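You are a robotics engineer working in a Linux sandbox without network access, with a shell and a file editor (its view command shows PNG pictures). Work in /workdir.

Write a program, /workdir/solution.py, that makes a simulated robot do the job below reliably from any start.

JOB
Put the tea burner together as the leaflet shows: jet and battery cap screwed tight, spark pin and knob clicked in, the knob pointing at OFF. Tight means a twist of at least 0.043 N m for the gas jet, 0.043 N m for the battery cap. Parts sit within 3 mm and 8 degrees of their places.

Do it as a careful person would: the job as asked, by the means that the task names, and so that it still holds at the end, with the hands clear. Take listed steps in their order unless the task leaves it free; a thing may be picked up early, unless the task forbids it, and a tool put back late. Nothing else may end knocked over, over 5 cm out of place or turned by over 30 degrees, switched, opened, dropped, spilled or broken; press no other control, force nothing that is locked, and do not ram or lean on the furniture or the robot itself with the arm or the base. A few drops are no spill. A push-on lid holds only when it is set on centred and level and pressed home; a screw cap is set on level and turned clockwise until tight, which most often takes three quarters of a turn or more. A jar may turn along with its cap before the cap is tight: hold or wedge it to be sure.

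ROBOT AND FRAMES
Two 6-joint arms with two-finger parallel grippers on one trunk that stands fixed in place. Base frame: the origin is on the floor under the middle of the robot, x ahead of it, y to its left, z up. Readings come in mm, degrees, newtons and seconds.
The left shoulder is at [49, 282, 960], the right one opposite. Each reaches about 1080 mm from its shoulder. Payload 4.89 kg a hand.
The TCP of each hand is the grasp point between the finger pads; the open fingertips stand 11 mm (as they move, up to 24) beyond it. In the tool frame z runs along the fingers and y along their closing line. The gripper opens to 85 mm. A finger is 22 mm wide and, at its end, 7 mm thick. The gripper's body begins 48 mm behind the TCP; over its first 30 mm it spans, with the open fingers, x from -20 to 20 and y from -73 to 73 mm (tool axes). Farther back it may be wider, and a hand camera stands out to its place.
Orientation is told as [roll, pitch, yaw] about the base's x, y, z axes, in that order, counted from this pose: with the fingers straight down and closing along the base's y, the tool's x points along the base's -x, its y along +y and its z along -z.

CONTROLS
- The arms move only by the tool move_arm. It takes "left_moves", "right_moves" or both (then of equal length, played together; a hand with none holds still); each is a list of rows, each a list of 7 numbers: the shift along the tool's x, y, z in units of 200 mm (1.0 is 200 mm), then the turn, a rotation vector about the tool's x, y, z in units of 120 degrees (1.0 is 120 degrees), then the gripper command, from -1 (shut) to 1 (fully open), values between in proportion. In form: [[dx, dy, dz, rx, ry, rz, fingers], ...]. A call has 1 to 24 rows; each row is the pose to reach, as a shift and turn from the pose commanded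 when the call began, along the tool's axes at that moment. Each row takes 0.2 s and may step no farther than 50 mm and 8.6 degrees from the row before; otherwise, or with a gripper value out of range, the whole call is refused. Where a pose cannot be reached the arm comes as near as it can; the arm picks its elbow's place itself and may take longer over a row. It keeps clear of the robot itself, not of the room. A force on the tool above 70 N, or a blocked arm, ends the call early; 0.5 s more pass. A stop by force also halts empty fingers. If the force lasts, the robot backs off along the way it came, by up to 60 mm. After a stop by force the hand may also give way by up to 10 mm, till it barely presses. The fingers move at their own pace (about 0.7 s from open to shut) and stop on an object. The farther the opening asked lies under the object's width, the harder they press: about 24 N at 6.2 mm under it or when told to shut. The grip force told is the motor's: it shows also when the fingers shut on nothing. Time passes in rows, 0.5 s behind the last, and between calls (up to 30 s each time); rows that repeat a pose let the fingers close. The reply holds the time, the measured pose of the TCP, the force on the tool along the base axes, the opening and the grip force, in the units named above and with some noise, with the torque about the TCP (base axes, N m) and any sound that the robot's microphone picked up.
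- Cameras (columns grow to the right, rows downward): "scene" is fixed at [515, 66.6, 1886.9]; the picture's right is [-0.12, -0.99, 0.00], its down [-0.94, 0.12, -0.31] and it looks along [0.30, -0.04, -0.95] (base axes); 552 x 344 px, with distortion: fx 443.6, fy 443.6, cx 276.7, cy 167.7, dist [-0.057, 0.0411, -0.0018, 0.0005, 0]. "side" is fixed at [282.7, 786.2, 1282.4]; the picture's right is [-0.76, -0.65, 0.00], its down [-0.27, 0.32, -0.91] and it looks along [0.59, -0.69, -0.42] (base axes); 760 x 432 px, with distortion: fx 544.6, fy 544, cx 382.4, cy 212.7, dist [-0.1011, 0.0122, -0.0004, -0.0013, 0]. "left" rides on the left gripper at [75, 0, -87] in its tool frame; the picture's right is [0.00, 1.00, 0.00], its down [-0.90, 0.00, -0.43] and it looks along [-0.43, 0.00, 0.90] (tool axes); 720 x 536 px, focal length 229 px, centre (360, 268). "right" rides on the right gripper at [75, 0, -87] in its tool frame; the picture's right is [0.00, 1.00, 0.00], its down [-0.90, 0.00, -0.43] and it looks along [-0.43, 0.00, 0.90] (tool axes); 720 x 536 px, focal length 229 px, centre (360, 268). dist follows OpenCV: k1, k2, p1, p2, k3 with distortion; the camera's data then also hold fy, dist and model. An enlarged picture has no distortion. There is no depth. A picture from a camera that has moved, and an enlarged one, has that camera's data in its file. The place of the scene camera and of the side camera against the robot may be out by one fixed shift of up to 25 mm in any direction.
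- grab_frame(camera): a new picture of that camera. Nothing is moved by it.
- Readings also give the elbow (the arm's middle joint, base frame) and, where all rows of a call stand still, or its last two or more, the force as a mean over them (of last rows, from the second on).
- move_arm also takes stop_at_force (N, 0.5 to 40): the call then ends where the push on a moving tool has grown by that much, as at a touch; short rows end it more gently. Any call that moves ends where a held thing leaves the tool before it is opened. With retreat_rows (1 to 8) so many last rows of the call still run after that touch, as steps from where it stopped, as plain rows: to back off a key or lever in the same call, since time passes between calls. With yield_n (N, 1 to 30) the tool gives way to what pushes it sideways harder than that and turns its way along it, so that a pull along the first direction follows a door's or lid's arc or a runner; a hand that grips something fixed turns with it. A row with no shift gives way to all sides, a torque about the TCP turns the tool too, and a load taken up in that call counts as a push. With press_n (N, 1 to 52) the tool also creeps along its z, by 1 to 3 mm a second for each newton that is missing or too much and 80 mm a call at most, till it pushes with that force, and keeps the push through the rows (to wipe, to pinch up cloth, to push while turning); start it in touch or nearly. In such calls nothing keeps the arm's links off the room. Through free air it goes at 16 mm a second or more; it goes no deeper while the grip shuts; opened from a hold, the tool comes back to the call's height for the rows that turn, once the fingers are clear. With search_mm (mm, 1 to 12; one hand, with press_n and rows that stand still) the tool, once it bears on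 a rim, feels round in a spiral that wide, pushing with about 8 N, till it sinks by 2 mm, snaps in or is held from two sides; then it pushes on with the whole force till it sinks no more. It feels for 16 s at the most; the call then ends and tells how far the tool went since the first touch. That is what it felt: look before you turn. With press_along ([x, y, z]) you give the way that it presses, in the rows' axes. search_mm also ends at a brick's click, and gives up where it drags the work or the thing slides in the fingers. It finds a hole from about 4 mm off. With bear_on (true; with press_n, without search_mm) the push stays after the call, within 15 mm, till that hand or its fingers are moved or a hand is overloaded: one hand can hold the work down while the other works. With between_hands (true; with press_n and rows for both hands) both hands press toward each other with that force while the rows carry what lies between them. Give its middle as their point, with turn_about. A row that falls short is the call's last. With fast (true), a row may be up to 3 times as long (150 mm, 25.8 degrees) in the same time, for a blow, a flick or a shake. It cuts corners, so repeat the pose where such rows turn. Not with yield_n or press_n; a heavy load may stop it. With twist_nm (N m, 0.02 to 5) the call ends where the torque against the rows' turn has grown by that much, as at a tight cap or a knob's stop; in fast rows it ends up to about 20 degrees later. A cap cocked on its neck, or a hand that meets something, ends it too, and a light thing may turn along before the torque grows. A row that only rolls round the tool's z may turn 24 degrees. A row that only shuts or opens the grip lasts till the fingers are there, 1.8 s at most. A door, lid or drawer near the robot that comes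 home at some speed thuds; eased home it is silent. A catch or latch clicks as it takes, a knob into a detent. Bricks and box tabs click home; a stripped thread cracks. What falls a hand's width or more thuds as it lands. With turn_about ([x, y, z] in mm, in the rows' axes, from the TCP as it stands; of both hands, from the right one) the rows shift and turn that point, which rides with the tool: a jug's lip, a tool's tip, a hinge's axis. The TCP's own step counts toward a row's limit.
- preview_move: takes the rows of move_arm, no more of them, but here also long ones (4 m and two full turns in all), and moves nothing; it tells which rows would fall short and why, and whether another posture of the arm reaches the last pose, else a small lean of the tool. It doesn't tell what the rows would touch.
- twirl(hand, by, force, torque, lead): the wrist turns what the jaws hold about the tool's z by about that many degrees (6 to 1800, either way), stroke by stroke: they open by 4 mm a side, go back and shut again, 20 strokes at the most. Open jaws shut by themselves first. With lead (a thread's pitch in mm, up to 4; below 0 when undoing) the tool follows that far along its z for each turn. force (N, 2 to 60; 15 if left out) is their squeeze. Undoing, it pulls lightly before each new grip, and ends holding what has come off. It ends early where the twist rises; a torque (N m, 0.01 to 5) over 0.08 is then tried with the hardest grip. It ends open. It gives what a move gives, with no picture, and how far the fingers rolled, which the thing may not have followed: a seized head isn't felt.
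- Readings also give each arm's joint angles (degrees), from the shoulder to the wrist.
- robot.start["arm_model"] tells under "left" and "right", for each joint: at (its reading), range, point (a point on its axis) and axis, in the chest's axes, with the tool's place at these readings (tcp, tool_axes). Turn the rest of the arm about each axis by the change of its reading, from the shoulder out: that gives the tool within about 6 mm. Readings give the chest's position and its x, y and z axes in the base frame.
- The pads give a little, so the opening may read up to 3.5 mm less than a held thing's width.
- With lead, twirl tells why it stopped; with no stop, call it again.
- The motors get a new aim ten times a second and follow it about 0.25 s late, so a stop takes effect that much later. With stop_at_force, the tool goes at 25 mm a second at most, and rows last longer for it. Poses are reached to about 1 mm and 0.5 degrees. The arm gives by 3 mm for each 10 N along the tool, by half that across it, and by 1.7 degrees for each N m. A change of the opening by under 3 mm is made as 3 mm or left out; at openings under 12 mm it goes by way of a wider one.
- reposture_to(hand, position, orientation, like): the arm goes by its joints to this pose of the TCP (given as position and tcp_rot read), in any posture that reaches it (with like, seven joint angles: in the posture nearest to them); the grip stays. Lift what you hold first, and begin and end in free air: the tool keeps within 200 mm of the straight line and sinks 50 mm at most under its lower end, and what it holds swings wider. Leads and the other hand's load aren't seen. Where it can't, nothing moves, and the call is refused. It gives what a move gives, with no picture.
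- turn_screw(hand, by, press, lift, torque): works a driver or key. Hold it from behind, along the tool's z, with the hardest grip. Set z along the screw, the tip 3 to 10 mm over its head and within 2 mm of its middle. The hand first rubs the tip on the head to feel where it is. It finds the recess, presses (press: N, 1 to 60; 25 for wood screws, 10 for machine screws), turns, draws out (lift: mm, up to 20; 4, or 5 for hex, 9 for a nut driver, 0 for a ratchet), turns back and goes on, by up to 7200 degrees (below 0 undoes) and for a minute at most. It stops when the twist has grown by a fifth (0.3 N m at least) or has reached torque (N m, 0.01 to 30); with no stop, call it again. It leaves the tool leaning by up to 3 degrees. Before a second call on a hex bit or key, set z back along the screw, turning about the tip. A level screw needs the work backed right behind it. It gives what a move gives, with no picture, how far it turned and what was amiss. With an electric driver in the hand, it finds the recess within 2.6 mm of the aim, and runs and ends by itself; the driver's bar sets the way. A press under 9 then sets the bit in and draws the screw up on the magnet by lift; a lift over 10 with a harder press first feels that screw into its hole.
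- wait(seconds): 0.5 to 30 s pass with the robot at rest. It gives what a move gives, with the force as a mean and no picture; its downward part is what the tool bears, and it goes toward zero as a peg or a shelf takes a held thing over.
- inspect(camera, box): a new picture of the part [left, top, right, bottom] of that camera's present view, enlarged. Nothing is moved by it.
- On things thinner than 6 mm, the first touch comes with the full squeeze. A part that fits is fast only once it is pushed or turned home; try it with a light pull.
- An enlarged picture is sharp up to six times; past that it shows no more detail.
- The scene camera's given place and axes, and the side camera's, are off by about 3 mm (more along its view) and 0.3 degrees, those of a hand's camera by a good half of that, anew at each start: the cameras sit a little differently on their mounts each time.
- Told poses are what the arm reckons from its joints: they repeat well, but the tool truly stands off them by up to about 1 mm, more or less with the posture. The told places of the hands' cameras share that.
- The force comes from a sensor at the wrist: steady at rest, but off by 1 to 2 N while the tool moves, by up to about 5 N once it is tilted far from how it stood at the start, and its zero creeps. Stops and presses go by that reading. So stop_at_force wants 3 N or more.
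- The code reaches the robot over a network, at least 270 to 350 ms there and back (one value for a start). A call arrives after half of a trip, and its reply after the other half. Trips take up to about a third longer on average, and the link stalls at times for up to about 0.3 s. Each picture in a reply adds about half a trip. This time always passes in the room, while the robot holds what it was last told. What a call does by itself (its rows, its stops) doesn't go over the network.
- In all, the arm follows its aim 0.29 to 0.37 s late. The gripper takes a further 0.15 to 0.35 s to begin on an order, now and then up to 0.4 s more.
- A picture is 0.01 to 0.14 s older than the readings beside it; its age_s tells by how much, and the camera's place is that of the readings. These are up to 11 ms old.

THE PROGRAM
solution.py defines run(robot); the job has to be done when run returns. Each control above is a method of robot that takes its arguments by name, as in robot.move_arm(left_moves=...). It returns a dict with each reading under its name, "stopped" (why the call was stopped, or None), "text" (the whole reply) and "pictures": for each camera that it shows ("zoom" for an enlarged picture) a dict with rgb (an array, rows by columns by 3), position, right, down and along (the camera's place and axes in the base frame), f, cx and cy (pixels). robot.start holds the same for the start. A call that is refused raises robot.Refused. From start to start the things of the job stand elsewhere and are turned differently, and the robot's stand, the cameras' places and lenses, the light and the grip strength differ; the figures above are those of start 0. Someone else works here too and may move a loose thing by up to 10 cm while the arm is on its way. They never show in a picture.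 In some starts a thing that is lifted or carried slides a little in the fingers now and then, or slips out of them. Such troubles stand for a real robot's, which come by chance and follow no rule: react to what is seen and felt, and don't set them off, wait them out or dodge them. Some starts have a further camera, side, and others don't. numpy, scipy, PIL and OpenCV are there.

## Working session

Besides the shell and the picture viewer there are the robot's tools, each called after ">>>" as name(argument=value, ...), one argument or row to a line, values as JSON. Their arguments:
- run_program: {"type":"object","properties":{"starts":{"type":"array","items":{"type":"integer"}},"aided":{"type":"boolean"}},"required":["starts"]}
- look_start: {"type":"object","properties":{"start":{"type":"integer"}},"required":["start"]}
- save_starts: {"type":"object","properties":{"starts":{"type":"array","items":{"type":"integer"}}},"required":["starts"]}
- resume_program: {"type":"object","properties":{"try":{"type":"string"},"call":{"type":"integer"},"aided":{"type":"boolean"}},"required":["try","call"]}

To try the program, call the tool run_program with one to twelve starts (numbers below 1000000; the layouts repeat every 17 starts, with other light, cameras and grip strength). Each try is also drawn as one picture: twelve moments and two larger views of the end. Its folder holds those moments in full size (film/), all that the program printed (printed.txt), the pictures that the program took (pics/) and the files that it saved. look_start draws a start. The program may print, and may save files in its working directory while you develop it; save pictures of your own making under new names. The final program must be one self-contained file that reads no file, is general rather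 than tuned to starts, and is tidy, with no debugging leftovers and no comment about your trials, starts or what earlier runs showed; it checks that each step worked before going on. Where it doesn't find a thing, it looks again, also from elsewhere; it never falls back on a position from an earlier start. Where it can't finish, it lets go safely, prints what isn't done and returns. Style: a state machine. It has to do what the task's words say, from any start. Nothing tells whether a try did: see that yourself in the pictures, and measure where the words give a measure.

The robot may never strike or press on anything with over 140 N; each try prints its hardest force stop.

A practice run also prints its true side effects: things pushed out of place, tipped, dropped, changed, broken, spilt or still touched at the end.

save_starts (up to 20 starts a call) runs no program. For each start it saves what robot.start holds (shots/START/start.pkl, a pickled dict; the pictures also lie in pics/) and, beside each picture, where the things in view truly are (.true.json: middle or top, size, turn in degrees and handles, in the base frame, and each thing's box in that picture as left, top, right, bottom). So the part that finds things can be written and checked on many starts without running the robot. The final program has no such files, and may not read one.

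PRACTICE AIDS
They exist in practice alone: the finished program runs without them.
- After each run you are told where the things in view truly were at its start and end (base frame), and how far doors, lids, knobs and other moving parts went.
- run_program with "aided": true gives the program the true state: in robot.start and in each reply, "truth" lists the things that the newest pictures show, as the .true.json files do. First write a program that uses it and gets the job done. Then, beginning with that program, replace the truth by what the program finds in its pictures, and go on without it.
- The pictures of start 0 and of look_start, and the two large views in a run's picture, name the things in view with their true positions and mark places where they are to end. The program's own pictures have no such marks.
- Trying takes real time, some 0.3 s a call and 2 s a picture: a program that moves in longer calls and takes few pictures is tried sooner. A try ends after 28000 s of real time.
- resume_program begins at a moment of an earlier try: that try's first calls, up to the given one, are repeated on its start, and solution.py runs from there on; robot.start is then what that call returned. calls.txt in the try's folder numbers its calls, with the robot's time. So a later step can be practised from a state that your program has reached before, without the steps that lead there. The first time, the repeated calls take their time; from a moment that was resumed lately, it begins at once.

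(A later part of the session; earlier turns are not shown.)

```bash
cd /workdir/dev; cat p5_arm.py p3_parts.py
```

```text
# ---------------------------------------------------------------- the gripper and the arm

WIDE_OPEN = 85.0
SHUT = 0.0
PAD = 11.0
CRUISE = 80.0


def tip_reach(opening):
    """How far the fingertips stand beyond the TCP."""
    return math.sqrt(57.5 ** 2 - (opening / 2 - 5.65) ** 2) - 32.8


def lattice(x0, x1, y0, y1, z0, z1, step):
    """Points on the faces of a box."""
    spans = [np.linspace(a, b, math.ceil(abs(b - a) / step) + 1) for a, b in ((x0, x1), (y0, y1), (z0, z1))]
    points = np.stack(np.meshgrid(*spans), -1).reshape(-1, 3)
    return points[np.any((points == [x0, y0, z0]) | (points == [x1, y1, z1]), axis=1)]


@functools.lru_cache(64)
def gripper_points(opening, step):
    """The gripper in the tool frame; the farther from the tips, the coarser."""
    inner, tip = opening / 2, tip_reach(opening)
    finger = np.vstack([
        lattice(-PAD, PAD, inner, inner + 7, tip - 37, tip, step),
        lattice(-7.5, 7.5, inner + 7, inner + 13.5, tip - 25, tip - 7, step * 1.5),
        lattice(-7.5, 7.5, inner + 7, inner + 16, tip - 40, tip - 25, step * 1.5),
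        lattice(-19, 19, inner, inner + 19, tip - 55, tip - 36, step * 2),
        lattice(-19, 19, inner / 2, inner + 30, tip - 70, tip - 48, step * 2),
        *[lattice(-15, 15, y - 5, y + 5, z - 5, z + 5, step * 2)
          for y, z in spaced((inner + 25.6, tip - 51), (57 + inner / 8, -63 - 0.55 * inner), 6) if z > -56]])
    return np.vstack([finger, finger * [1, -1, 1], lattice(-20, 20, -70, 70, -95, -48, step * 3)])


HOUSING = np.vstack([
    *[circle(40, z, 20) for z in range(-95, -300, -30)],
    lattice(-55, -37, -18, 18, -120, -80, 18), lattice(58, 98, -17, 17, -120, -81, 12)])


def pad_edges(opening):
    """The edges of the finger pads that the hand's own camera sees."""
    inner, tip = opening / 2, tip_reach(opening) - 0.5
    lines = [((PAD, inner + y, tip - 35), (PAD, inner + y, tip - 5)) for y in (1.7, 6.8)] + [
        ((PAD, inner + 1.7, tip - 37), (PAD, inner + 6.8, tip - 37)),
        ((10, inner, tip - 1.3), (10, inner + 6.8, tip - 1.3)),
        ((-7, inner, tip), (7, inner, tip)),
        ((-PAD, inner, tip - 35), (-PAD, inner, tip - 5))]
    edges = np.vstack([edge_line(*np.multiply(line, [1, side, 1]), -UP, -UP) for line in lines for side in (-1, 1)])
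    return Shape().add(edges[:, 0], GREY, edges)


def rows_between(a, b, length=45.0, angle=8.0):
    """How many rows it takes from pose a to pose b."""
    return max(norm(b[:3, 3] - a[:3, 3]) / length, norm(turn_of(inv(a) @ b)) / angle)


def between(a, b, share):
    pose = a @ turn(*turn_of(inv(a) @ b) * share)
    pose[:3, 3] = a[:3, 3] + share * (b[:3, 3] - a[:3, 3])
    return pose


def paced(path, length=45.0, angle=8.0):
    """Evenly spaced rows along a path of poses, without its first."""
    marks = np.cumsum([0.0] + [rows_between(a, b, length, angle) + 1e-9 for a, b in zip(path, path[1:])])
    at = np.interp(np.linspace(0, marks[-1], math.ceil(marks[-1]) + 1)[1:], marks, range(len(path)))
    first = np.minimum(at.astype(int), len(path) - 2)
    return [between(path[k], path[k + 1], t - k) for k, t in zip(first, at)]


def raised(pose, height):
    return shift(z=height) @ pose


class Readings:
    """The robot, with the newest of each of its readings."""

    def __init__(self, robot):
        self.robot = robot
        self.latest = dict(robot.start)
        self.heard = ''

    def call(self, control, **arguments):
        reply = getattr(self.robot, control)(**arguments)
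        self.latest.update(reply)
        self.heard += str(reply.get('heard', ''))
        debug.called(control, arguments, reply) #DBG
        return reply


class Hand:
    """One arm with its gripper and its camera; `aim` and `asked` are the pose and the opening last commanded."""

    ARM, WRIST, TOOL, SIDESTEP = 817.0, 100.0, 242.0, 134.0

    def __init__(self, readings, name):
        self.readings, self.name = readings, name
        self.base = np.add(readings.latest['chest position'], readings.latest['arm_model'][name]['point'][0])
        self.side = math.copysign(1.0, self.base[1])
        self.aim, self.asked = self.pose, WIDE_OPEN
        picture = readings.latest['pictures'][name]
        camera = shift(*picture['position'])
        camera[:3, :3] = np.transpose([picture['right'], picture['down'], picture['along']])
        self.mount = inv(self.pose) @ camera
        self.lens = View(picture, camera)
        self.calibrate(self.lens.toward(self.pose))

    def calibrate(self, view):
        """Finds where the camera truly sits from how it sees the finger pads."""
        seen, score = fit_shape([view], pad_edges(self.opening), self.pose, motions_of(self.pose, x=5, y=5, z=6), 3)
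        if score > 0.45:
            self.mount = inv(seen) @ self.pose @ self.mount
        debug.say('calibrated', self.name, self.mount[:3, 3], score) #DBG

    def reading(self, key):
        return self.readings.latest[f'{self.name}_{key}']

    @property
    def pose(self):
        roll, pitch, yaw = self.reading('tcp_rot')
        return shift(*self.reading('position')) @ turn(z=yaw) @ turn(y=pitch) @ turn(x=roll) @ FINGERS_DOWN

    @property
    def opening(self):
        return float(self.reading('grip_width'))

    @property
    def force(self):
        return np.array(self.reading('wrist_force'), float)

    def bearing(self, points):
        """The heading of the arm's plane, in radians, with the wrist at these points."""
        x, y = np.moveaxis(points[..., :2] - self.base[:2], -1, 0)
        return np.arctan2(y, x) + self.side * np.arcsin(self.SIDESTEP / np.maximum(np.hypot(x, y), 200))

    def posture(self, poses):
        """For tool poses: the reach to spare, the last joint's angle, and the places of the wrist's joints."""
        x, z = poses[..., :3, 0], poses[..., :3, 2]
        third = poses[..., :3, 3] - self.TOOL * z
        bearing = self.bearing(third)
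        across = np.stack([-np.sin(bearing), np.cos(bearing), 0 * bearing], -1)
        link = unit(np.cross(z, across))
        second = third - self.WRIST * link
        first = second + self.side * self.SIDESTEP * across
        roll = np.degrees(np.arctan2((np.cross(x, link) * z).sum(-1), -(link * x).sum(-1)))
        return self.ARM - np.linalg.norm(first - self.base, axis=-1), roll, np.stack([first, second, third], -2)

    def within_reach(self, pose, spare=6.0):
        """The pose, drawn toward the shoulder as far as need be."""
        short = max(spare - self.posture(pose)[0], 0.0)
        return shift(*unit((self.base - pose[:3, 3]) * [1, 1, 0]) * short * 1.1) @ pose

    def blend(self, start, goal):
        """Poses from start to goal that turn the way the last joint allows."""
        leans, yaws = [], []
        for pose in (start, goal):
            lean = swing(-UP, pose[:3, 2])
            _, roll, wrist = self.posture(pose)
            nearest = math.degrees(self.bearing(wrist[2])) - roll
            leans.append(turn_of(lean))
            yaws.append(nearest + wrap(heading(-(inv(lean) @ pose)[:3, 0]) - nearest))
        count = 2 + math.ceil(max(rows_between(start, goal, 15, 5), abs(yaws[1] - yaws[0]) / 8))
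        return [shift(*place) @ turn(*lean) @ turn(z=yaw) @ FINGERS_DOWN for place, lean, yaw in zip(
            np.linspace(start[:3, 3], goal[:3, 3], count), np.linspace(*leans, count), np.linspace(*yaws, count))]

    def rows(self, poses):
        """The arguments of a move through these poses."""
        fingers, rows = float(np.clip(2 * self.asked / WIDE_OPEN - 1, -1, 1)), []
        for step in inv(self.aim) @ np.array(poses):
            rows.append([*map(float, step[:3, 3] / 200), *map(float, turn_of(step) / 120), fingers])
        return {f'{self.name}_moves': rows}

    def can_follow(self, poses):
        """Whether the arm could run through these poses without falling short."""
        try:
            return 'fall short' not in self.readings.call('preview_move', **self.rows(some(poses, 24)))['text']
        except self.readings.robot.Refused:
            return True

    def play(self, poses, opening=None, **options):
        """Runs the tool through the poses, a row for each. Returns whether it was stopped or fell short."""
        self.asked = self.asked if opening is None else opening
        pace = (140, 24) if options.get('fast') else (49, 8.5)
        while len(poses):
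            poses = paced([self.aim, poses[0]], *pace) + list(poses[1:])
            count = next((k for k, pose in enumerate(poses[:24]) if norm(turn_of(inv(self.aim) @ pose)) > 165), 24)
            now, poses = poses[:count], poses[count:]
            try:
                stopped = self.readings.call('move_arm', **self.rows(now), **options)['stopped']
            except self.readings.robot.Refused:
                debug.say('REFUSED') #DBG
                return True
            astray = rows_between(self.pose, now[-1], 10, 6)
            self.aim = self.pose if stopped or astray > 0.5 or 'press_n' in options else now[-1]
            if stopped or astray > 1:
                return True
        return False

    def go(self, *goals, opening=None, **options):
        return self.play(paced([self.pose, *goals]), opening, **options)

    def set_fingers(self, opening):
        self.play([self.aim], opening)

    def rise(self, height):
        return self.go(self.within_reach(raised(self.pose, height), 2))

    def push(self, rise, force):
        """Moves slowly up or down till the load has grown by the force. Returns whether it did."""
        return self.play(paced([self.pose, raised(self.pose, rise)], max(1.5, abs(rise) / 23)), stop_at_force=force)

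    def feel_round(self):
        """Bears lightly straight down, feeling for the way in."""
        self.play([self.aim] * 3, press_n=8, search_mm=4, press_along=[float(k) for k in -self.pose[2, :3]])

    def route(self, start, goal, relief, load=NO_POINTS, fast=False):
        """Rows that rise, cross over everything in the way, and come straight down on the goal."""
        bulk = np.vstack([gripper_points(round(self.opening), 4), gripper_points(round(self.asked), 4), HOUSING, load])
        path = self.blend(start, goal)
        for _ in range(2):
            path = [path[0], *map(self.within_reach, path[1:-1]), path[-1]]
            poses = np.array(path)
            from_ends = np.min([np.linalg.norm((poses - end)[:, :2, 3], axis=1) for end in (start, goal)], 0)
            heights = poses[:, 2, 3]
            clearance = heights + (poses[:, 2, :3] @ bulk.T).min(1) - relief.table
            wanted = np.minimum(2 * from_ends, CRUISE)
            lifts = np.maximum(relief.overlap(poses, bulk, ROOMY) + 14, wanted - clearance).clip(0)
            path = [raised(pose, lift) for pose, lift in zip(path, arch(heights + lifts) - heights)]
        pace = (70, 15) if fast else (45, 8)
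        rise, descent = ([*paced(ends, *pace)] if rows_between(*ends) > 0.02 else []
                         for ends in ([start, path[0]], [path[-1], goal]))
        across = paced(path, *pace)
        return rise + rise[-1:] + across + across[-1:] + descent + descent[-1:]

    def travel(self, goal, relief, load=NO_POINTS, opening=None):
        """Goes to a pose over everything in the way. Returns whether it was stopped."""
        fast = len(load) == 0
        self.asked = self.asked if opening is None else opening
        stopped = self.play(self.route(self.pose, goal, relief, load, fast), **({'fast': True} if fast else {}))
        self.aim = self.pose
        return stopped

    def look(self, points=None, margin=8.0):
        """A picture from this hand, enlarged round the points."""
        camera = self.pose @ self.mount
        frame = np.array([self.lens.width, self.lens.height], float)
        middle, size = frame / 2, frame
        if points is not None:
            local = moved(inv(camera), points)
            scale = self.lens.focal / np.maximum(local[:, 2:], 20)
            low = np.clip(frame / 2 + (scale * (local[:, :2] - margin)).min(0), 0, frame)
            high = np.clip(frame / 2 + (scale * (local[:, :2] + margin)).max(0), 0, frame)
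            size = frame * max(((high - low) / frame).max(), 1 / 6)
            middle = np.clip((low + high) / 2, size / 2, frame - size / 2)
        corners = [int(round(edge)) for edge in (*middle - size / 2, *middle + size / 2)]
        picture = self.readings.call('inspect', camera=self.name, box=corners)['pictures']['zoom']
        view = View(picture, camera, moved(self.pose, gripper_points(round(self.opening), 1.2)))
        debug.looked(self, view) #DBG
        return view


def arch(heights):
    """The lowest curve over the heights that never sags."""
    heights = np.array(heights, float)
    for a in range(len(heights)):
        for b in range(a + 2, len(heights)):
            heights[a:b + 1] = np.maximum(heights[a:b + 1], np.linspace(heights[a], heights[b], b - a + 1))
    return heights


# ---------------------------------------------------------------- the things of the job
# Each shape stands on z = 0. The body's origin is under its burner, and x points to its back.

DECK, FRONT = 70.0, -169.3
LABEL = [(FRONT, -100, 24), (FRONT, 100, 24), (FRONT, 100, 54), (FRONT, -100, 54)]
PIN_SOCKET = (36.0, 0.0)
VALVE = (-133.0, -60.0)
BATTERY_TUBE = (-133.0, 65.0)
DIAGONALS = (45, 135, 225, 315)

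BODY = Shape(
    prism(GREY, rounded(FRONT, 100.7, -115, 115, 12.5), 8, DECK, 1.4, upright_edges=False).where(lambda p: p[:, 2] > 9),
    *[Shape().add(edges=edge_line(a, b, (-1, 0, 0), (-1, 0, 0))) for a, b in zip(LABEL, np.roll(LABEL, 1, 0))],
    lathe(YELLOW, (6, 0), (6, 27), (0, 27)).at(shift(100, -70, 32) @ turn(y=90)),
    Shape(
        lathe(GREY, (15.9, 0), (15.9, 2.2), (15.1, 3), (9, 3)),
        lathe(YELLOW, (9, 3), (9, 12.2), (8.2, 13), (2.8, 13), (2.8, 16.5), (2, 18.3), (0, 18.3)),
        lathe(BLACK, (6.5, 0.6), (6.5, 8.3), (3.2, 8.3), (2.3, 7.4)).at(shift(*PIN_SOCKET)),
        lathe(GREY, (7.8, 0), (7.8, 4.8), (5.3, 4.9), (4.4, 4)).at(shift(78)).around(*DIAGONALS),
        lathe(GREY, (8, 0), (8, 7.3), (7.1, 8.3), (3, 8.3)).at(shift(*VALVE)),
        lathe(YELLOW, (3, 8.3), (3, 19), (2.1, 20.2), (0, 20.2)).at(shift(*VALVE)),
        lathe(BLACK, (10.5, 0), (10.5, 12), (8.8, 12), (7.8, 11), (7.8, 0)).at(shift(*BATTERY_TUBE)),
    ).at(shift(z=DECK)))

SHAPES = {
    'body': BODY,
    'gas jet': Shape(
        prism(YELLOW, hexagon(14.2), 0, 10), prism(YELLOW, hexagon(9.6), 10, 11.5).where(lambda p: p[:, 2] > 11.4),
        Shape().add(edges=edge_line((7.1, 4.1, 10), (4.8, 2.8, 11.5), UP, UP)).around(*range(0, 360, 60)),
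        lathe(BLACK, (0.7, 11.5), (0, 11.5))),
    'drip ring': Shape(
        lathe(GREY, (53, 0), (63.5, 5.5), (65.5, 16), (63.2, 16), (61.3, 8), (52.4, 2.4), (16.8, 2.4))
        .where(lambda p: np.hypot(p[:, 0] - PIN_SOCKET[0], p[:, 1]) > 7.3),
        lathe(GREY, (7.3, 2.4), (7.2, 2.4)).at(shift(*PIN_SOCKET))),
    'spark pin': Shape(
        lathe(GREY, (0, 0), (1.75, 0), (1.75, 7), (5, 7), (5, 32), (4, 33), (1, 33), (1, 39), (0, 39))),
    'burner cup': lathe(GREY, (9.5, 0), (15, 0), (15, 11.5), (29, 22), (29, 33), (26, 33), (25, 32), (25, 25),
                        (9.5, 25), (9.5, 0)),
    'flame ring': lathe(YELLOW, (18, 0), (24.4, 0), (24.4, 6), (29, 6), (29, 16), (19, 16), (18, 15), (18, 0)),
    'burner cap': lathe(BLACK, (0, 0), (17.2, 0), (17.2, 6), (27, 6), (27, 11), (0, 12)),
    'pan support': Shape(
        lathe(BLACK, (74.5, 9), (81.5, 9), (81.5, 16), (74.5, 16), (74.5, 9)),
        Shape(lathe(BLACK, (0, 0), (3.3, 0), (3.3, 9)).at(shift(78)), box(BLACK, 73, 83, -2.5, 2.5, 16, 52),
              box(BLACK, 37.5, 83, -2.5, 2.5, 52, 64)).around(*DIAGONALS)),
    'trivet': Shape(
        lathe(GREY, (45, 7), (52, 7), (52, 13), (45, 13), (45, 7)),
        box(GREY, 15.5, 51, -2.3, 2.3, 11, 21).around(0, 90, 180, 270),
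        Shape(box(GREY, 45, 52, 3.5, 8, 0, 7), box(GREY, 45, 52, -8, -3.5, 0, 7)).around(*DIAGONALS)),
    'knob collar': lathe(RED, (8.5, 0), (24, 0), (24, 8), (9.3, 8), (8.5, 7), (8.5, 0)),
    'gas knob': Shape(lathe(BLACK, (0, 0), (19, 0), (19, 8), (0, 8)), soft_box(BLACK, 18.8, 5.8, 8, 25.4, 2.8),
                      box(GREY, 3, 17, -1.5, 1.5, 26, 26.1)),
    'battery': Shape(lathe(BLUE, (0, 0), (7.1, 0), (7.1, 34)), lathe(YELLOW, (7.1, 34), (7.1, 49), (2.7, 49)),
                     lathe(GREY, (2.7, 49), (2.7, 50), (0, 50))),
    'battery cap': lathe(BLACK, (0, 19), (11, 19), (11, 0.8), (11.8, 0), (15, 0), (15, 22), (13, 24), (0, 24)),
    'block': Shape(box(YELLOW, -50, 50, -25, 25, 0, 22).where(lambda p: np.hypot(p[:, 0] + 26, p[:, 1]) > 7.5),
                   lathe(YELLOW, (7.6, 22), (7.5, 22)).at(shift(-26)),
                   lathe(YELLOW, (2.5, 22), (2.4, 22)).at(shift(26))),
}
```

```bash
cd /workdir/dev; cat p4_vision.py p8_hunt.py; ls ../runs/042_start242 | head -80
```

```text
# ---------------------------------------------------------------- fitting shapes to pictures

class View:
    """A picture with its camera; the camera's x is right, y is down and z is along."""

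    def __init__(self, picture, camera, fingers=NO_POINTS):
        self.rgb = np.ascontiguousarray(picture['rgb'])
        self.height, self.width = self.rgb.shape[:2]
        self.focal = float(picture['f'])
        self.centre = np.array([picture['cx'] - 0.5, picture['cy'] - 0.5])
        if camera is None: #DBG
            camera = np.eye(4); camera[:3, :3] = np.array([picture['right'], picture['down'], picture['along']], float).T; camera[:3, 3] = picture['position'] #DBG
        self.axes, self.eye = camera[:3, :3].T, camera[:3, 3]
        self.tone = np.log(cv2.GaussianBlur(self.rgb.astype(np.float32), (0, 0), 0.8) + 20)
        self.fingers = fingers
        self.cell, self.screen = 1.0, 1e6

    def project(self, points):
        """Pixels and depths of points."""
        local = (points - self.eye) @ self.axes.T
        depth = np.maximum(local[..., 2], 1.0)
        return self.centre + self.focal * local[..., :2] / depth[..., None], depth

    def inside(self, pixels, margin=0):
        return np.all((pixels >= margin) & (pixels <= [self.width - 1 - margin, self.height - 1 - margin]), -1)

    def depth_map(self, cloud, fatten):
        pixels, depth = self.project(cloud)
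        keep = self.inside(pixels) & (depth > 1)
        columns, rows = (pixels[keep] / self.cell).astype(int).T
        nearest = np.full((int(self.height / self.cell) + 1, int(self.width / self.cell) + 1), 1e6, np.float32)
        np.minimum.at(nearest, (rows, columns), depth[keep].astype(np.float32))
        return cv2.erode(nearest, np.ones((2 * fatten + 1,) * 2, np.uint8))

    def toward(self, pose, past=()):
        """This view, made ready to look at a thing that the fingers and the clouds may hide."""
        view = copy.copy(self)
        view.cell = float(np.clip(self.focal / self.project(pose[:3, 3])[1], 1.0, 20.0))
        view.screen = np.minimum(view.depth_map(self.fingers, 2), view.depth_map(np.vstack([NO_POINTS, *past]), 1))
        return view

    def shows(self, points, solid):
        """Which points are in the picture, and hidden neither by the solid nor by anything else."""
        pixels, depth = self.project(points)
        nearest = np.minimum(self.depth_map(solid, 0), self.screen)
        columns, rows = np.clip((pixels / self.cell).astype(int), 0, np.subtract(nearest.shape[::-1], 1)).T
        return self.inside(pixels, 4) & (depth < nearest[rows, columns] + 1.5)

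    def visible_edges(self, shape, pose):
        edges = moved_edges(pose, shape.outline(moved(inv(pose), self.eye)))
        edges = edges[np.abs((unit(edges[:, 0] - self.eye) * edges[:, 1]).sum(1)) < 0.95]
        return edges[self.shows(edges[:, 0] + 1.2 * unit(edges[:, 2] + edges[:, 3]), moved(pose, shape.points))]


class EdgeScan:
    """The strength of the picture's edges along the normal of each visible model edge."""

    def __init__(self, view, edges, pivot, motions, reach):
        points, tangents = edges[:, 0], edges[:, 1]
        pixels, depth = view.project(points)
        along = (view.project(points + 0.1 * tangents)[0] - pixels) * 10
        normals = unit(along)[:, ::-1] * [1, -1]
        self.scale = view.focal / np.median(depth)
        self.step = max(0.5, self.scale / 8)
        self.half = int(reach * self.scale / self.step) + 8
        self.offsets = np.arange(-self.half, self.half + 1) * self.step
        grid = (pixels[:, None] + self.offsets[None, :, None] * normals[:, None]).astype(np.float32)
        tone = cv2.remap(view.tone, grid[..., 0], grid[..., 1], cv2.INTER_LINEAR, borderMode=cv2.BORDER_REPLICATE)
        lag = max(1, round(1.0 / self.step))
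        slope = np.linalg.norm(np.roll(tone, -lag, 1) - np.roll(tone, lag, 1), axis=2)
        slope[:, :lag] = slope[:, -lag:] = 0
        side = 3 * lag
        ridge = np.maximum(slope - 0.5 * np.minimum(np.roll(slope, side, 1), np.roll(slope, -side, 1)), 0)
        before, after = np.roll(slope, 1, 1), np.roll(slope, -1, 1)
        peak, bend = (slope > before) & (slope >= after), np.maximum(2 * slope - before - after, 1e-6)
        self.peak_weight = (ridge ** 2 / (ridge ** 2 + 0.15 ** 2)).astype(np.float32) * peak
        self.peak_at = self.offsets + self.step * peak * (after - before) / (2 * bend)
        nudged = [points + 0.05 * (m[:3] + np.cross(np.radians(m[3:]), points - pivot)) for m in motions]
        self.gain = np.stack([((view.project(places)[0] - pixels) * normals).sum(1) * 20 for places in nudged], 1)

    def scores(self, trials, blur):
        """Mean edge strength for each row of trial motions."""
        width = 2 * int(blur * self.scale / self.step) + 1
        strength = cv2.blur(cv2.dilate(self.peak_weight, np.ones((1, width), np.uint8)), (width, 1))
        at = np.clip(np.rint(trials @ self.gain.T / self.step).astype(int) + self.half, 0, 2 * self.half)
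        return strength[np.arange(len(strength)), at].mean(1)

    def pull(self, motion, softness):
        """For each edge point, how firmly and to what offset the picture draws it."""
        sigma = max(softness * self.scale, 0.6)
        weight = self.peak_weight * np.exp(-0.5 * ((self.peak_at - (self.gain @ motion)[:, None]) / sigma) ** 2)
        total = weight.sum(1)
        return total / (total + 0.15) / sigma ** 2, (weight * self.peak_at).sum(1) / (total + 1e-9), total


def motions_of(frame=np.eye(4), **spreads):
    """Free motions along (x, y, z) and about (a, b, c) a frame's axes, each as long as its expected size."""
    rows = np.zeros((len(spreads), 6))
    for row, (name, spread) in zip(rows, spreads.items()):
        k = 'xyzabc'.index(name)
        row[k // 3 * 3:k // 3 * 3 + 3] = frame[:3, k % 3] * spread
    return rows


def fit_shape(views, shape, pose, motions, search=0, pivot=None, most=700):
    """Moves a shape by the free motions till its edges lie on the pictures'.

    The first `search` motions are tried over their whole range before all are refined.
    Returns the pose and the share of the visible edges that the pictures bear out.
    """
    pivot = moved(pose, shape.points.mean(0)) if pivot is None else pivot
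    radius = np.linalg.norm(moved(pose, shape.edges[:, 0]) - pivot, axis=1).mean()
    travel = np.linalg.norm(motions[:, :3], axis=1) + np.radians(np.linalg.norm(motions[:, 3:], axis=1)) * radius
    total = np.zeros(len(motions))

    def posed(amounts):
        motion = amounts @ motions
        return shift(*motion[:3]) @ turned_about(pose, pivot, turn(*motion[3:]))

    def scan(reach):
        seen = [(view, view.visible_edges(shape, posed(total))) for view in views]
        return [EdgeScan(view, some(edges, most), pivot + (total @ motions)[:3], motions, reach)
                for view, edges in seen if len(edges) >= 20]

    span = 1.0
    while search and span * travel[:search].max() > 0.8:
        scans = scan(span * norm(travel[:search]))
        if not scans:
            return pose, 0.0
        count = {1: 12, 2: 12, 3: 7}.get(search, 3)
        grain = max(span * travel[:search].max() / count, 0.4)
        axes = [np.linspace(-span, span, 2 * math.ceil(span * t / grain) + 1) for t in travel[:search]]
        trials = np.stack(np.meshgrid(*axes), -1).reshape(-1, search)
        trials = np.pad(trials, ((0, 0), (0, len(motions) - search)))
        score = np.mean([edges.scores(trials, grain * 0.6) for edges in scans], 0)
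        total += trials[np.argmax(score - 0.01 * ((trials + total) ** 2).sum(1))]
        span *= 0.35 if grain > 0.4 else 0.0
    for softness in ((0.8, 0.5), (0.35, 0.25)):
        scans = scan(3.0)
        if not scans:
            return pose, 0.0
        step, gain = np.zeros(len(motions)), np.vstack([edges.gain for edges in scans])
        for soft in np.repeat(softness, 8):
            weight, target, _ = np.hstack([edges.pull(step, soft) for edges in scans])
            weight *= min(1.0, 40 * len(scans) / len(weight))
            stiffness = gain.T @ (gain * weight[:, None]) + np.eye(len(motions))
            step = np.linalg.solve(stiffness, gain.T @ (weight * target) - total)
        total += step
    return posed(total), float(np.minimum(np.hstack([edges.pull(step, 0.4)[2] for edges in scans]), 1).mean())


# ---------------------------------------------------------------- finding a part that may lie any way

class Clues:
    """The paints and edges in a picture that the known things do not account for."""

    BINS = 8

    def __init__(self, view, colour, ground, known, near):
        clouds = [moved(pose, SHAPES[name].points) for name, pose in known.items()]
        self.view = view = view.toward(shift(*near), clouds)
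        self.scale = float(view.focal / view.project(near)[1])
        self.all_paints = paint_maps(view, colour)
        self.paints = np.array([self.all_paints[paint] for paint in sorted(self.all_paints)])
        foreign = ground.foreign_in(view) & (self.marked(np.vstack(clouds), 3) == 0)
        for paint, layer in enumerate(self.paints):
            alike = np.vstack([cloud[SHAPES[name].paint == paint] for cloud, name in zip(clouds, known)])
            layer *= ~foreign * (1 - 0.7 * self.marked(alike, 1.5))
        grain = max(self.scale / 2, 1)
        tones = [cv2.GaussianBlur(view.tone, (0, 0), blur) for blur in (grain - 0.7, 3 * grain)]
        sharp, soft = np.array([[cv2.Sobel(tone, cv2.CV_32F, *order) for order in ((1, 0), (0, 1))] for tone in tones])
        slopes = (sharp - soft) * grain * (np.hypot(*sharp) > np.hypot(*soft))
        dx, dy = np.take_along_axis(slopes, np.hypot(*slopes).argmax(2)[None, ..., None], 3)[..., 0]
        edges = cv2.Canny((dx * 1000).astype(np.int16), (dy * 1000).astype(np.int16), 170, 340, L2gradient=True) > 0
        outlines = [view.visible_edges(SHAPES[name], pose)[:, 0] for name, pose in known.items()]
        edges &= foreign + self.marked(np.vstack(outlines), 1.5) + self.marked(view.fingers, 0.5) == 0
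        across = np.degrees(np.arctan2(dy, dx))
        blanks = [~edges | (np.abs(wrap(across - a, 180)) > 24) for a in np.arange(self.BINS) * 180 / self.BINS + 90]
        self.gaps = [cv2.distanceTransform(np.uint8(mask), cv2.DIST_L2, 3).clip(0, 999) / self.scale for mask in blanks]
        self.nearness = None

    def marked(self, points, margin):
        """The pixels within the margin round these points."""
        pixels, depth = self.view.project(points)
        columns, rows = np.rint(pixels[self.view.inside(pixels) & (depth > 1)]).astype(int).T
        mask = np.zeros((self.view.height, self.view.width), np.uint8)
        mask[rows, columns] = 1
        return cv2.dilate(mask, np.ones((2 * math.ceil(margin * self.scale) + 1,) * 2, np.uint8))

    def soften(self, tolerance):
        """Sets how near an edge must lie; edges count for less where they are dense."""
        near = [np.exp(-0.5 * (gap / tolerance) ** 2) for gap in self.gaps]
        width = int(12 * tolerance * self.scale)
        self.nearness = np.array([layer - cv2.blur(layer, (width, width)) for layer in near])

    def sample(self, points):
        """The rows and columns of points, and whether each is in sight."""
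        view = self.view
        pixels, depth = view.project(points)
        seen = view.inside(pixels)
        columns, rows = np.moveaxis((pixels + 0.5).astype(int) * seen[..., None], -1, 0)
        nearest = view.screen[(rows / view.cell).astype(int), (columns / view.cell).astype(int)]
        return rows, columns, seen & (depth < nearest + 8)

    def weigh(self, poses, points, paint, edges):
        """For each pose, the sums of the paint that is found, the paint in sight, and the same for edges."""
        rows, columns, seen = self.sample(riding(poses, points))
        paints = (self.paints[paint, rows, columns] * seen).mean(1), seen.mean(1)
        eyes = riding(inv(poses), self.view.eye[None]).astype(np.float32)[:, 0]
        first, second = (eyes @ edges[:, k].T > (edges[:, 0] * edges[:, k]).sum(1) for k in (2, 3))
        weight = (first ^ second) + (first & second) * np.float32(0.5) * ((edges[:, 2] * edges[:, 3]).sum(1) < 0.8)
        places, ahead = riding(poses, edges[:, 0]), riding(poses, edges[:, 0] + edges[:, 1])
        dx, dy = np.moveaxis(self.view.project(ahead)[0] - self.view.project(places)[0], -1, 0)
        rows, columns, seen = self.sample(places)
        near = self.nearness[np.rint(np.arctan2(dy, dx) * self.BINS / np.pi).astype(int) % self.BINS, rows, columns]
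        share = seen * weight / (weight.sum(1, keepdims=True) + 1e-6)
        return np.array([*paints, (near * share).sum(1), share.sum(1)])


def faceted(shape):
    """A shape's edges, with its round walls broken into facets."""
    edges = [shape.edges]
    for frame, (r0, z0), (r1, z1) in shape.walls:
        normals = [moved(turn(z=a), [z1 - z0, 0, r0 - r1]) for a in (-15, 15)]
        line = edge_line([r0, 0, z0], [r1, 0, z1], *normals)
        edges += [moved_edges(frame @ turn(z=a), line) for a in range(0, 360, 30)]
    return np.vstack(edges)


def hunt(clues, shape, relief, zones, dead_ends=()):
    """The likeliest poses of a shape: many are tried, and the best are shaken into place.

    A zone is a place, how far round it to try, and how many poses to try there.
    """
    dice = np.random.default_rng(len(dead_ends))
    chosen = dice.choice(len(shape.points), 60)
    points, paint = shape.points[chosen] - shape.middle, shape.paint[chosen]
    edges = moved_edges(shift(*-shape.middle), dice.permutation(faceted(shape))[:160])
    radius = np.linalg.norm(points, axis=1).mean()

    def scores(poses):
        borne, seen, edged, outlined = sum(clue.weigh(poses, points, paint, edges) for clue in clues)
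        fresh = np.prod([np.linalg.norm(poses[:, :2, 3] - place[:2], axis=1) > 30 for place in dead_ends], 0)
        return (0.25 + borne / (seen + 0.3)) * (0.1 + edged / (outlined + 0.3)) * fresh

    def best(poses, count, apart):
        chunks = np.array_split(poses, len(poses) // 3000 + 1)
        poses = poses[np.argsort(-np.concatenate([scores(chunk) for chunk in chunks]))]
        kinds = np.rint(np.column_stack([poses[:, :3, 3], 1.5 * radius * poses[:, :3, 2]]) / apart)
        return poses[np.sort(np.unique(kinds, axis=0, return_index=True)[1])[:count]]

    places = np.vstack([dice.normal(place[:2], spread, (tries, 2)) for place, spread, tries in zones])
    angles = dice.uniform(0, [360, 180, 360], (len(places), 3))
    angles[::2, 1] = dice.normal(0, 18, len(angles[::2]))
    poses = np.tile(np.eye(4), (len(places), 1, 1))
    poses[:, :2, 3], poses[:, :3, :3] = places, Rotation.from_euler('zyz', angles, degrees=True).as_matrix()
    poses[:, 2, 3] = relief.overlap(poses, edges[:, 0], 0)
    for tolerance, kept in ((5, 1000), (3.5, 400), (2.5, 200), (1.8, 100), (1.2, 50), (0.8, 30)):
        for clue in clues:
            clue.soften(max(tolerance * min(radius / 20, 1), 1 / clue.scale))
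        for _ in range(3):
            poses = best(poses, kept, 2 * tolerance + 2)
            shaken = np.repeat(poses, 4000 // kept, 0)
            sizes = tolerance * dice.uniform(0.1, 1.2, (len(shaken), 1))
            turns = Rotation.from_rotvec(dice.normal(0, 1 / radius, (len(shaken), 3)) * sizes)
            shaken[:, :3, :3] = turns.as_matrix() @ shaken[:, :3, :3]
            shaken[:, :3, 3] += dice.normal(0, 1, (len(shaken), 3)) * sizes
            shaken[:, 2, 3] += relief.gap(shaken, edges[:, 0])
            poses = np.vstack([poses, shaken])
    return list(best(poses, 5, radius) @ shift(*-shape.middle))


def levelled(part, pose, relief):
    """A pose made exact where it is close to one in which the part rests on a flat top."""
    shape = part.shape
    for rest in (np.eye(4), part.rest):
        level = turn(z=heading(pose[:3, 2])) @ rest
        if math.radians(angle_between(pose[:3, 2], level[:3, 2])) * breadth(shape.at(rest)) < 5:
            pose = turned_about(pose, moved(pose, shape.middle), swing(pose[:3, 2], level[:3, 2]))
    rise = relief.overlap(pose, shape.points, 0)
    return raised(pose, rise) if abs(rise) < 5 else pose


def make_out(clues, part, relief, lead, *guesses):
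    """How a part lies near a lead or other guesses, and how well pictures from close by bear that out."""
    shape, views, found = part.shape, [clue.view for clue in clues], []

    def weigh(pose):
        pose, score = fit_shape(views, shape, pose, motions_of(x=2, y=2, z=2, a=5, b=5, c=5), 3)
        length = sum(len(view.visible_edges(shape, pose)) for view in views)
        borne, seen = np.sum([painted(clue.view, clue.all_paints, shape, pose) for clue in clues], 0)
        upright = tilt_of(pose) < 45
        if borne > PAINTED * seen and (tilt_of(pose) < 90 or not part.reversible):
            found.append(((score - 0.3) * length * (1.15 if upright else 1.0), score, pose))

    zone = moved(lead, shape.middle), 6 + breadth(shape) / 10, 25000
    for pose in (lead, *guesses, *hunt(clues, shape, relief, [zone])):
        weigh(pose)
        weigh(pose @ turned_about(np.eye(4), shape.middle, turn(x=180)))
    _, score, pose = max(found, key=lambda entry: entry[0], default=(0.0, 0.0, lead))
    return pose, score
calls.txt
ck_000.pkl
ck_004.pkl
ck_008.pkl
ck_009.pkl
ck_011.pkl
ck_013.pkl
ck_014.pkl
ck_016.pkl
ck_018.pkl
ck_052.pkl
ck_054.pkl
ck_055.pkl
ck_056.pkl
ck_058.pkl
ck_060.pkl
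ck_062.pkl
ck_064.pkl
ck_067.pkl
ck_069.pkl
ck_070.pkl
ck_075.pkl
ck_076.pkl
ck_078.pkl
ck_082.pkl
ck_088.pkl
ck_089.pkl
ck_091.pkl
ck_093.pkl
ck_094.pkl
ck_096.pkl
ck_099.pkl
ck_100.pkl
ck_101.pkl
ck_102.pkl
ck_103.pkl
ck_105.pkl
ck_109.pkl
ck_115.pkl
ck_116.pkl
ck_118.pkl
ck_119.pkl
ck_121.pkl
ck_123.pkl
ck_124.pkl
ck_126.pkl
ck_128.pkl
ck_130.pkl
ck_131.pkl
ck_133.pkl
ck_135.pkl
ck_137.pkl
ck_138.pkl
ck_140.pkl
ck_142.pkl
ck_143.pkl
ck_145.pkl
ck_147.pkl
ck_148.pkl
ck_150.pkl
ck_152.pkl
ck_154.pkl
ck_156.pkl
ck_158.pkl
ck_159.pkl
ck_161.pkl
ck_163.pkl
ck_164.pkl
ck_166.pkl
ck_167.pkl
ck_171.pkl
ck_175.pkl
ck_179.pkl
ck_183.pkl
ck_187.pkl
ck_191.pkl
ck_195.pkl
ck_199.pkl
ck_203.pkl
ck_207.pkl
```

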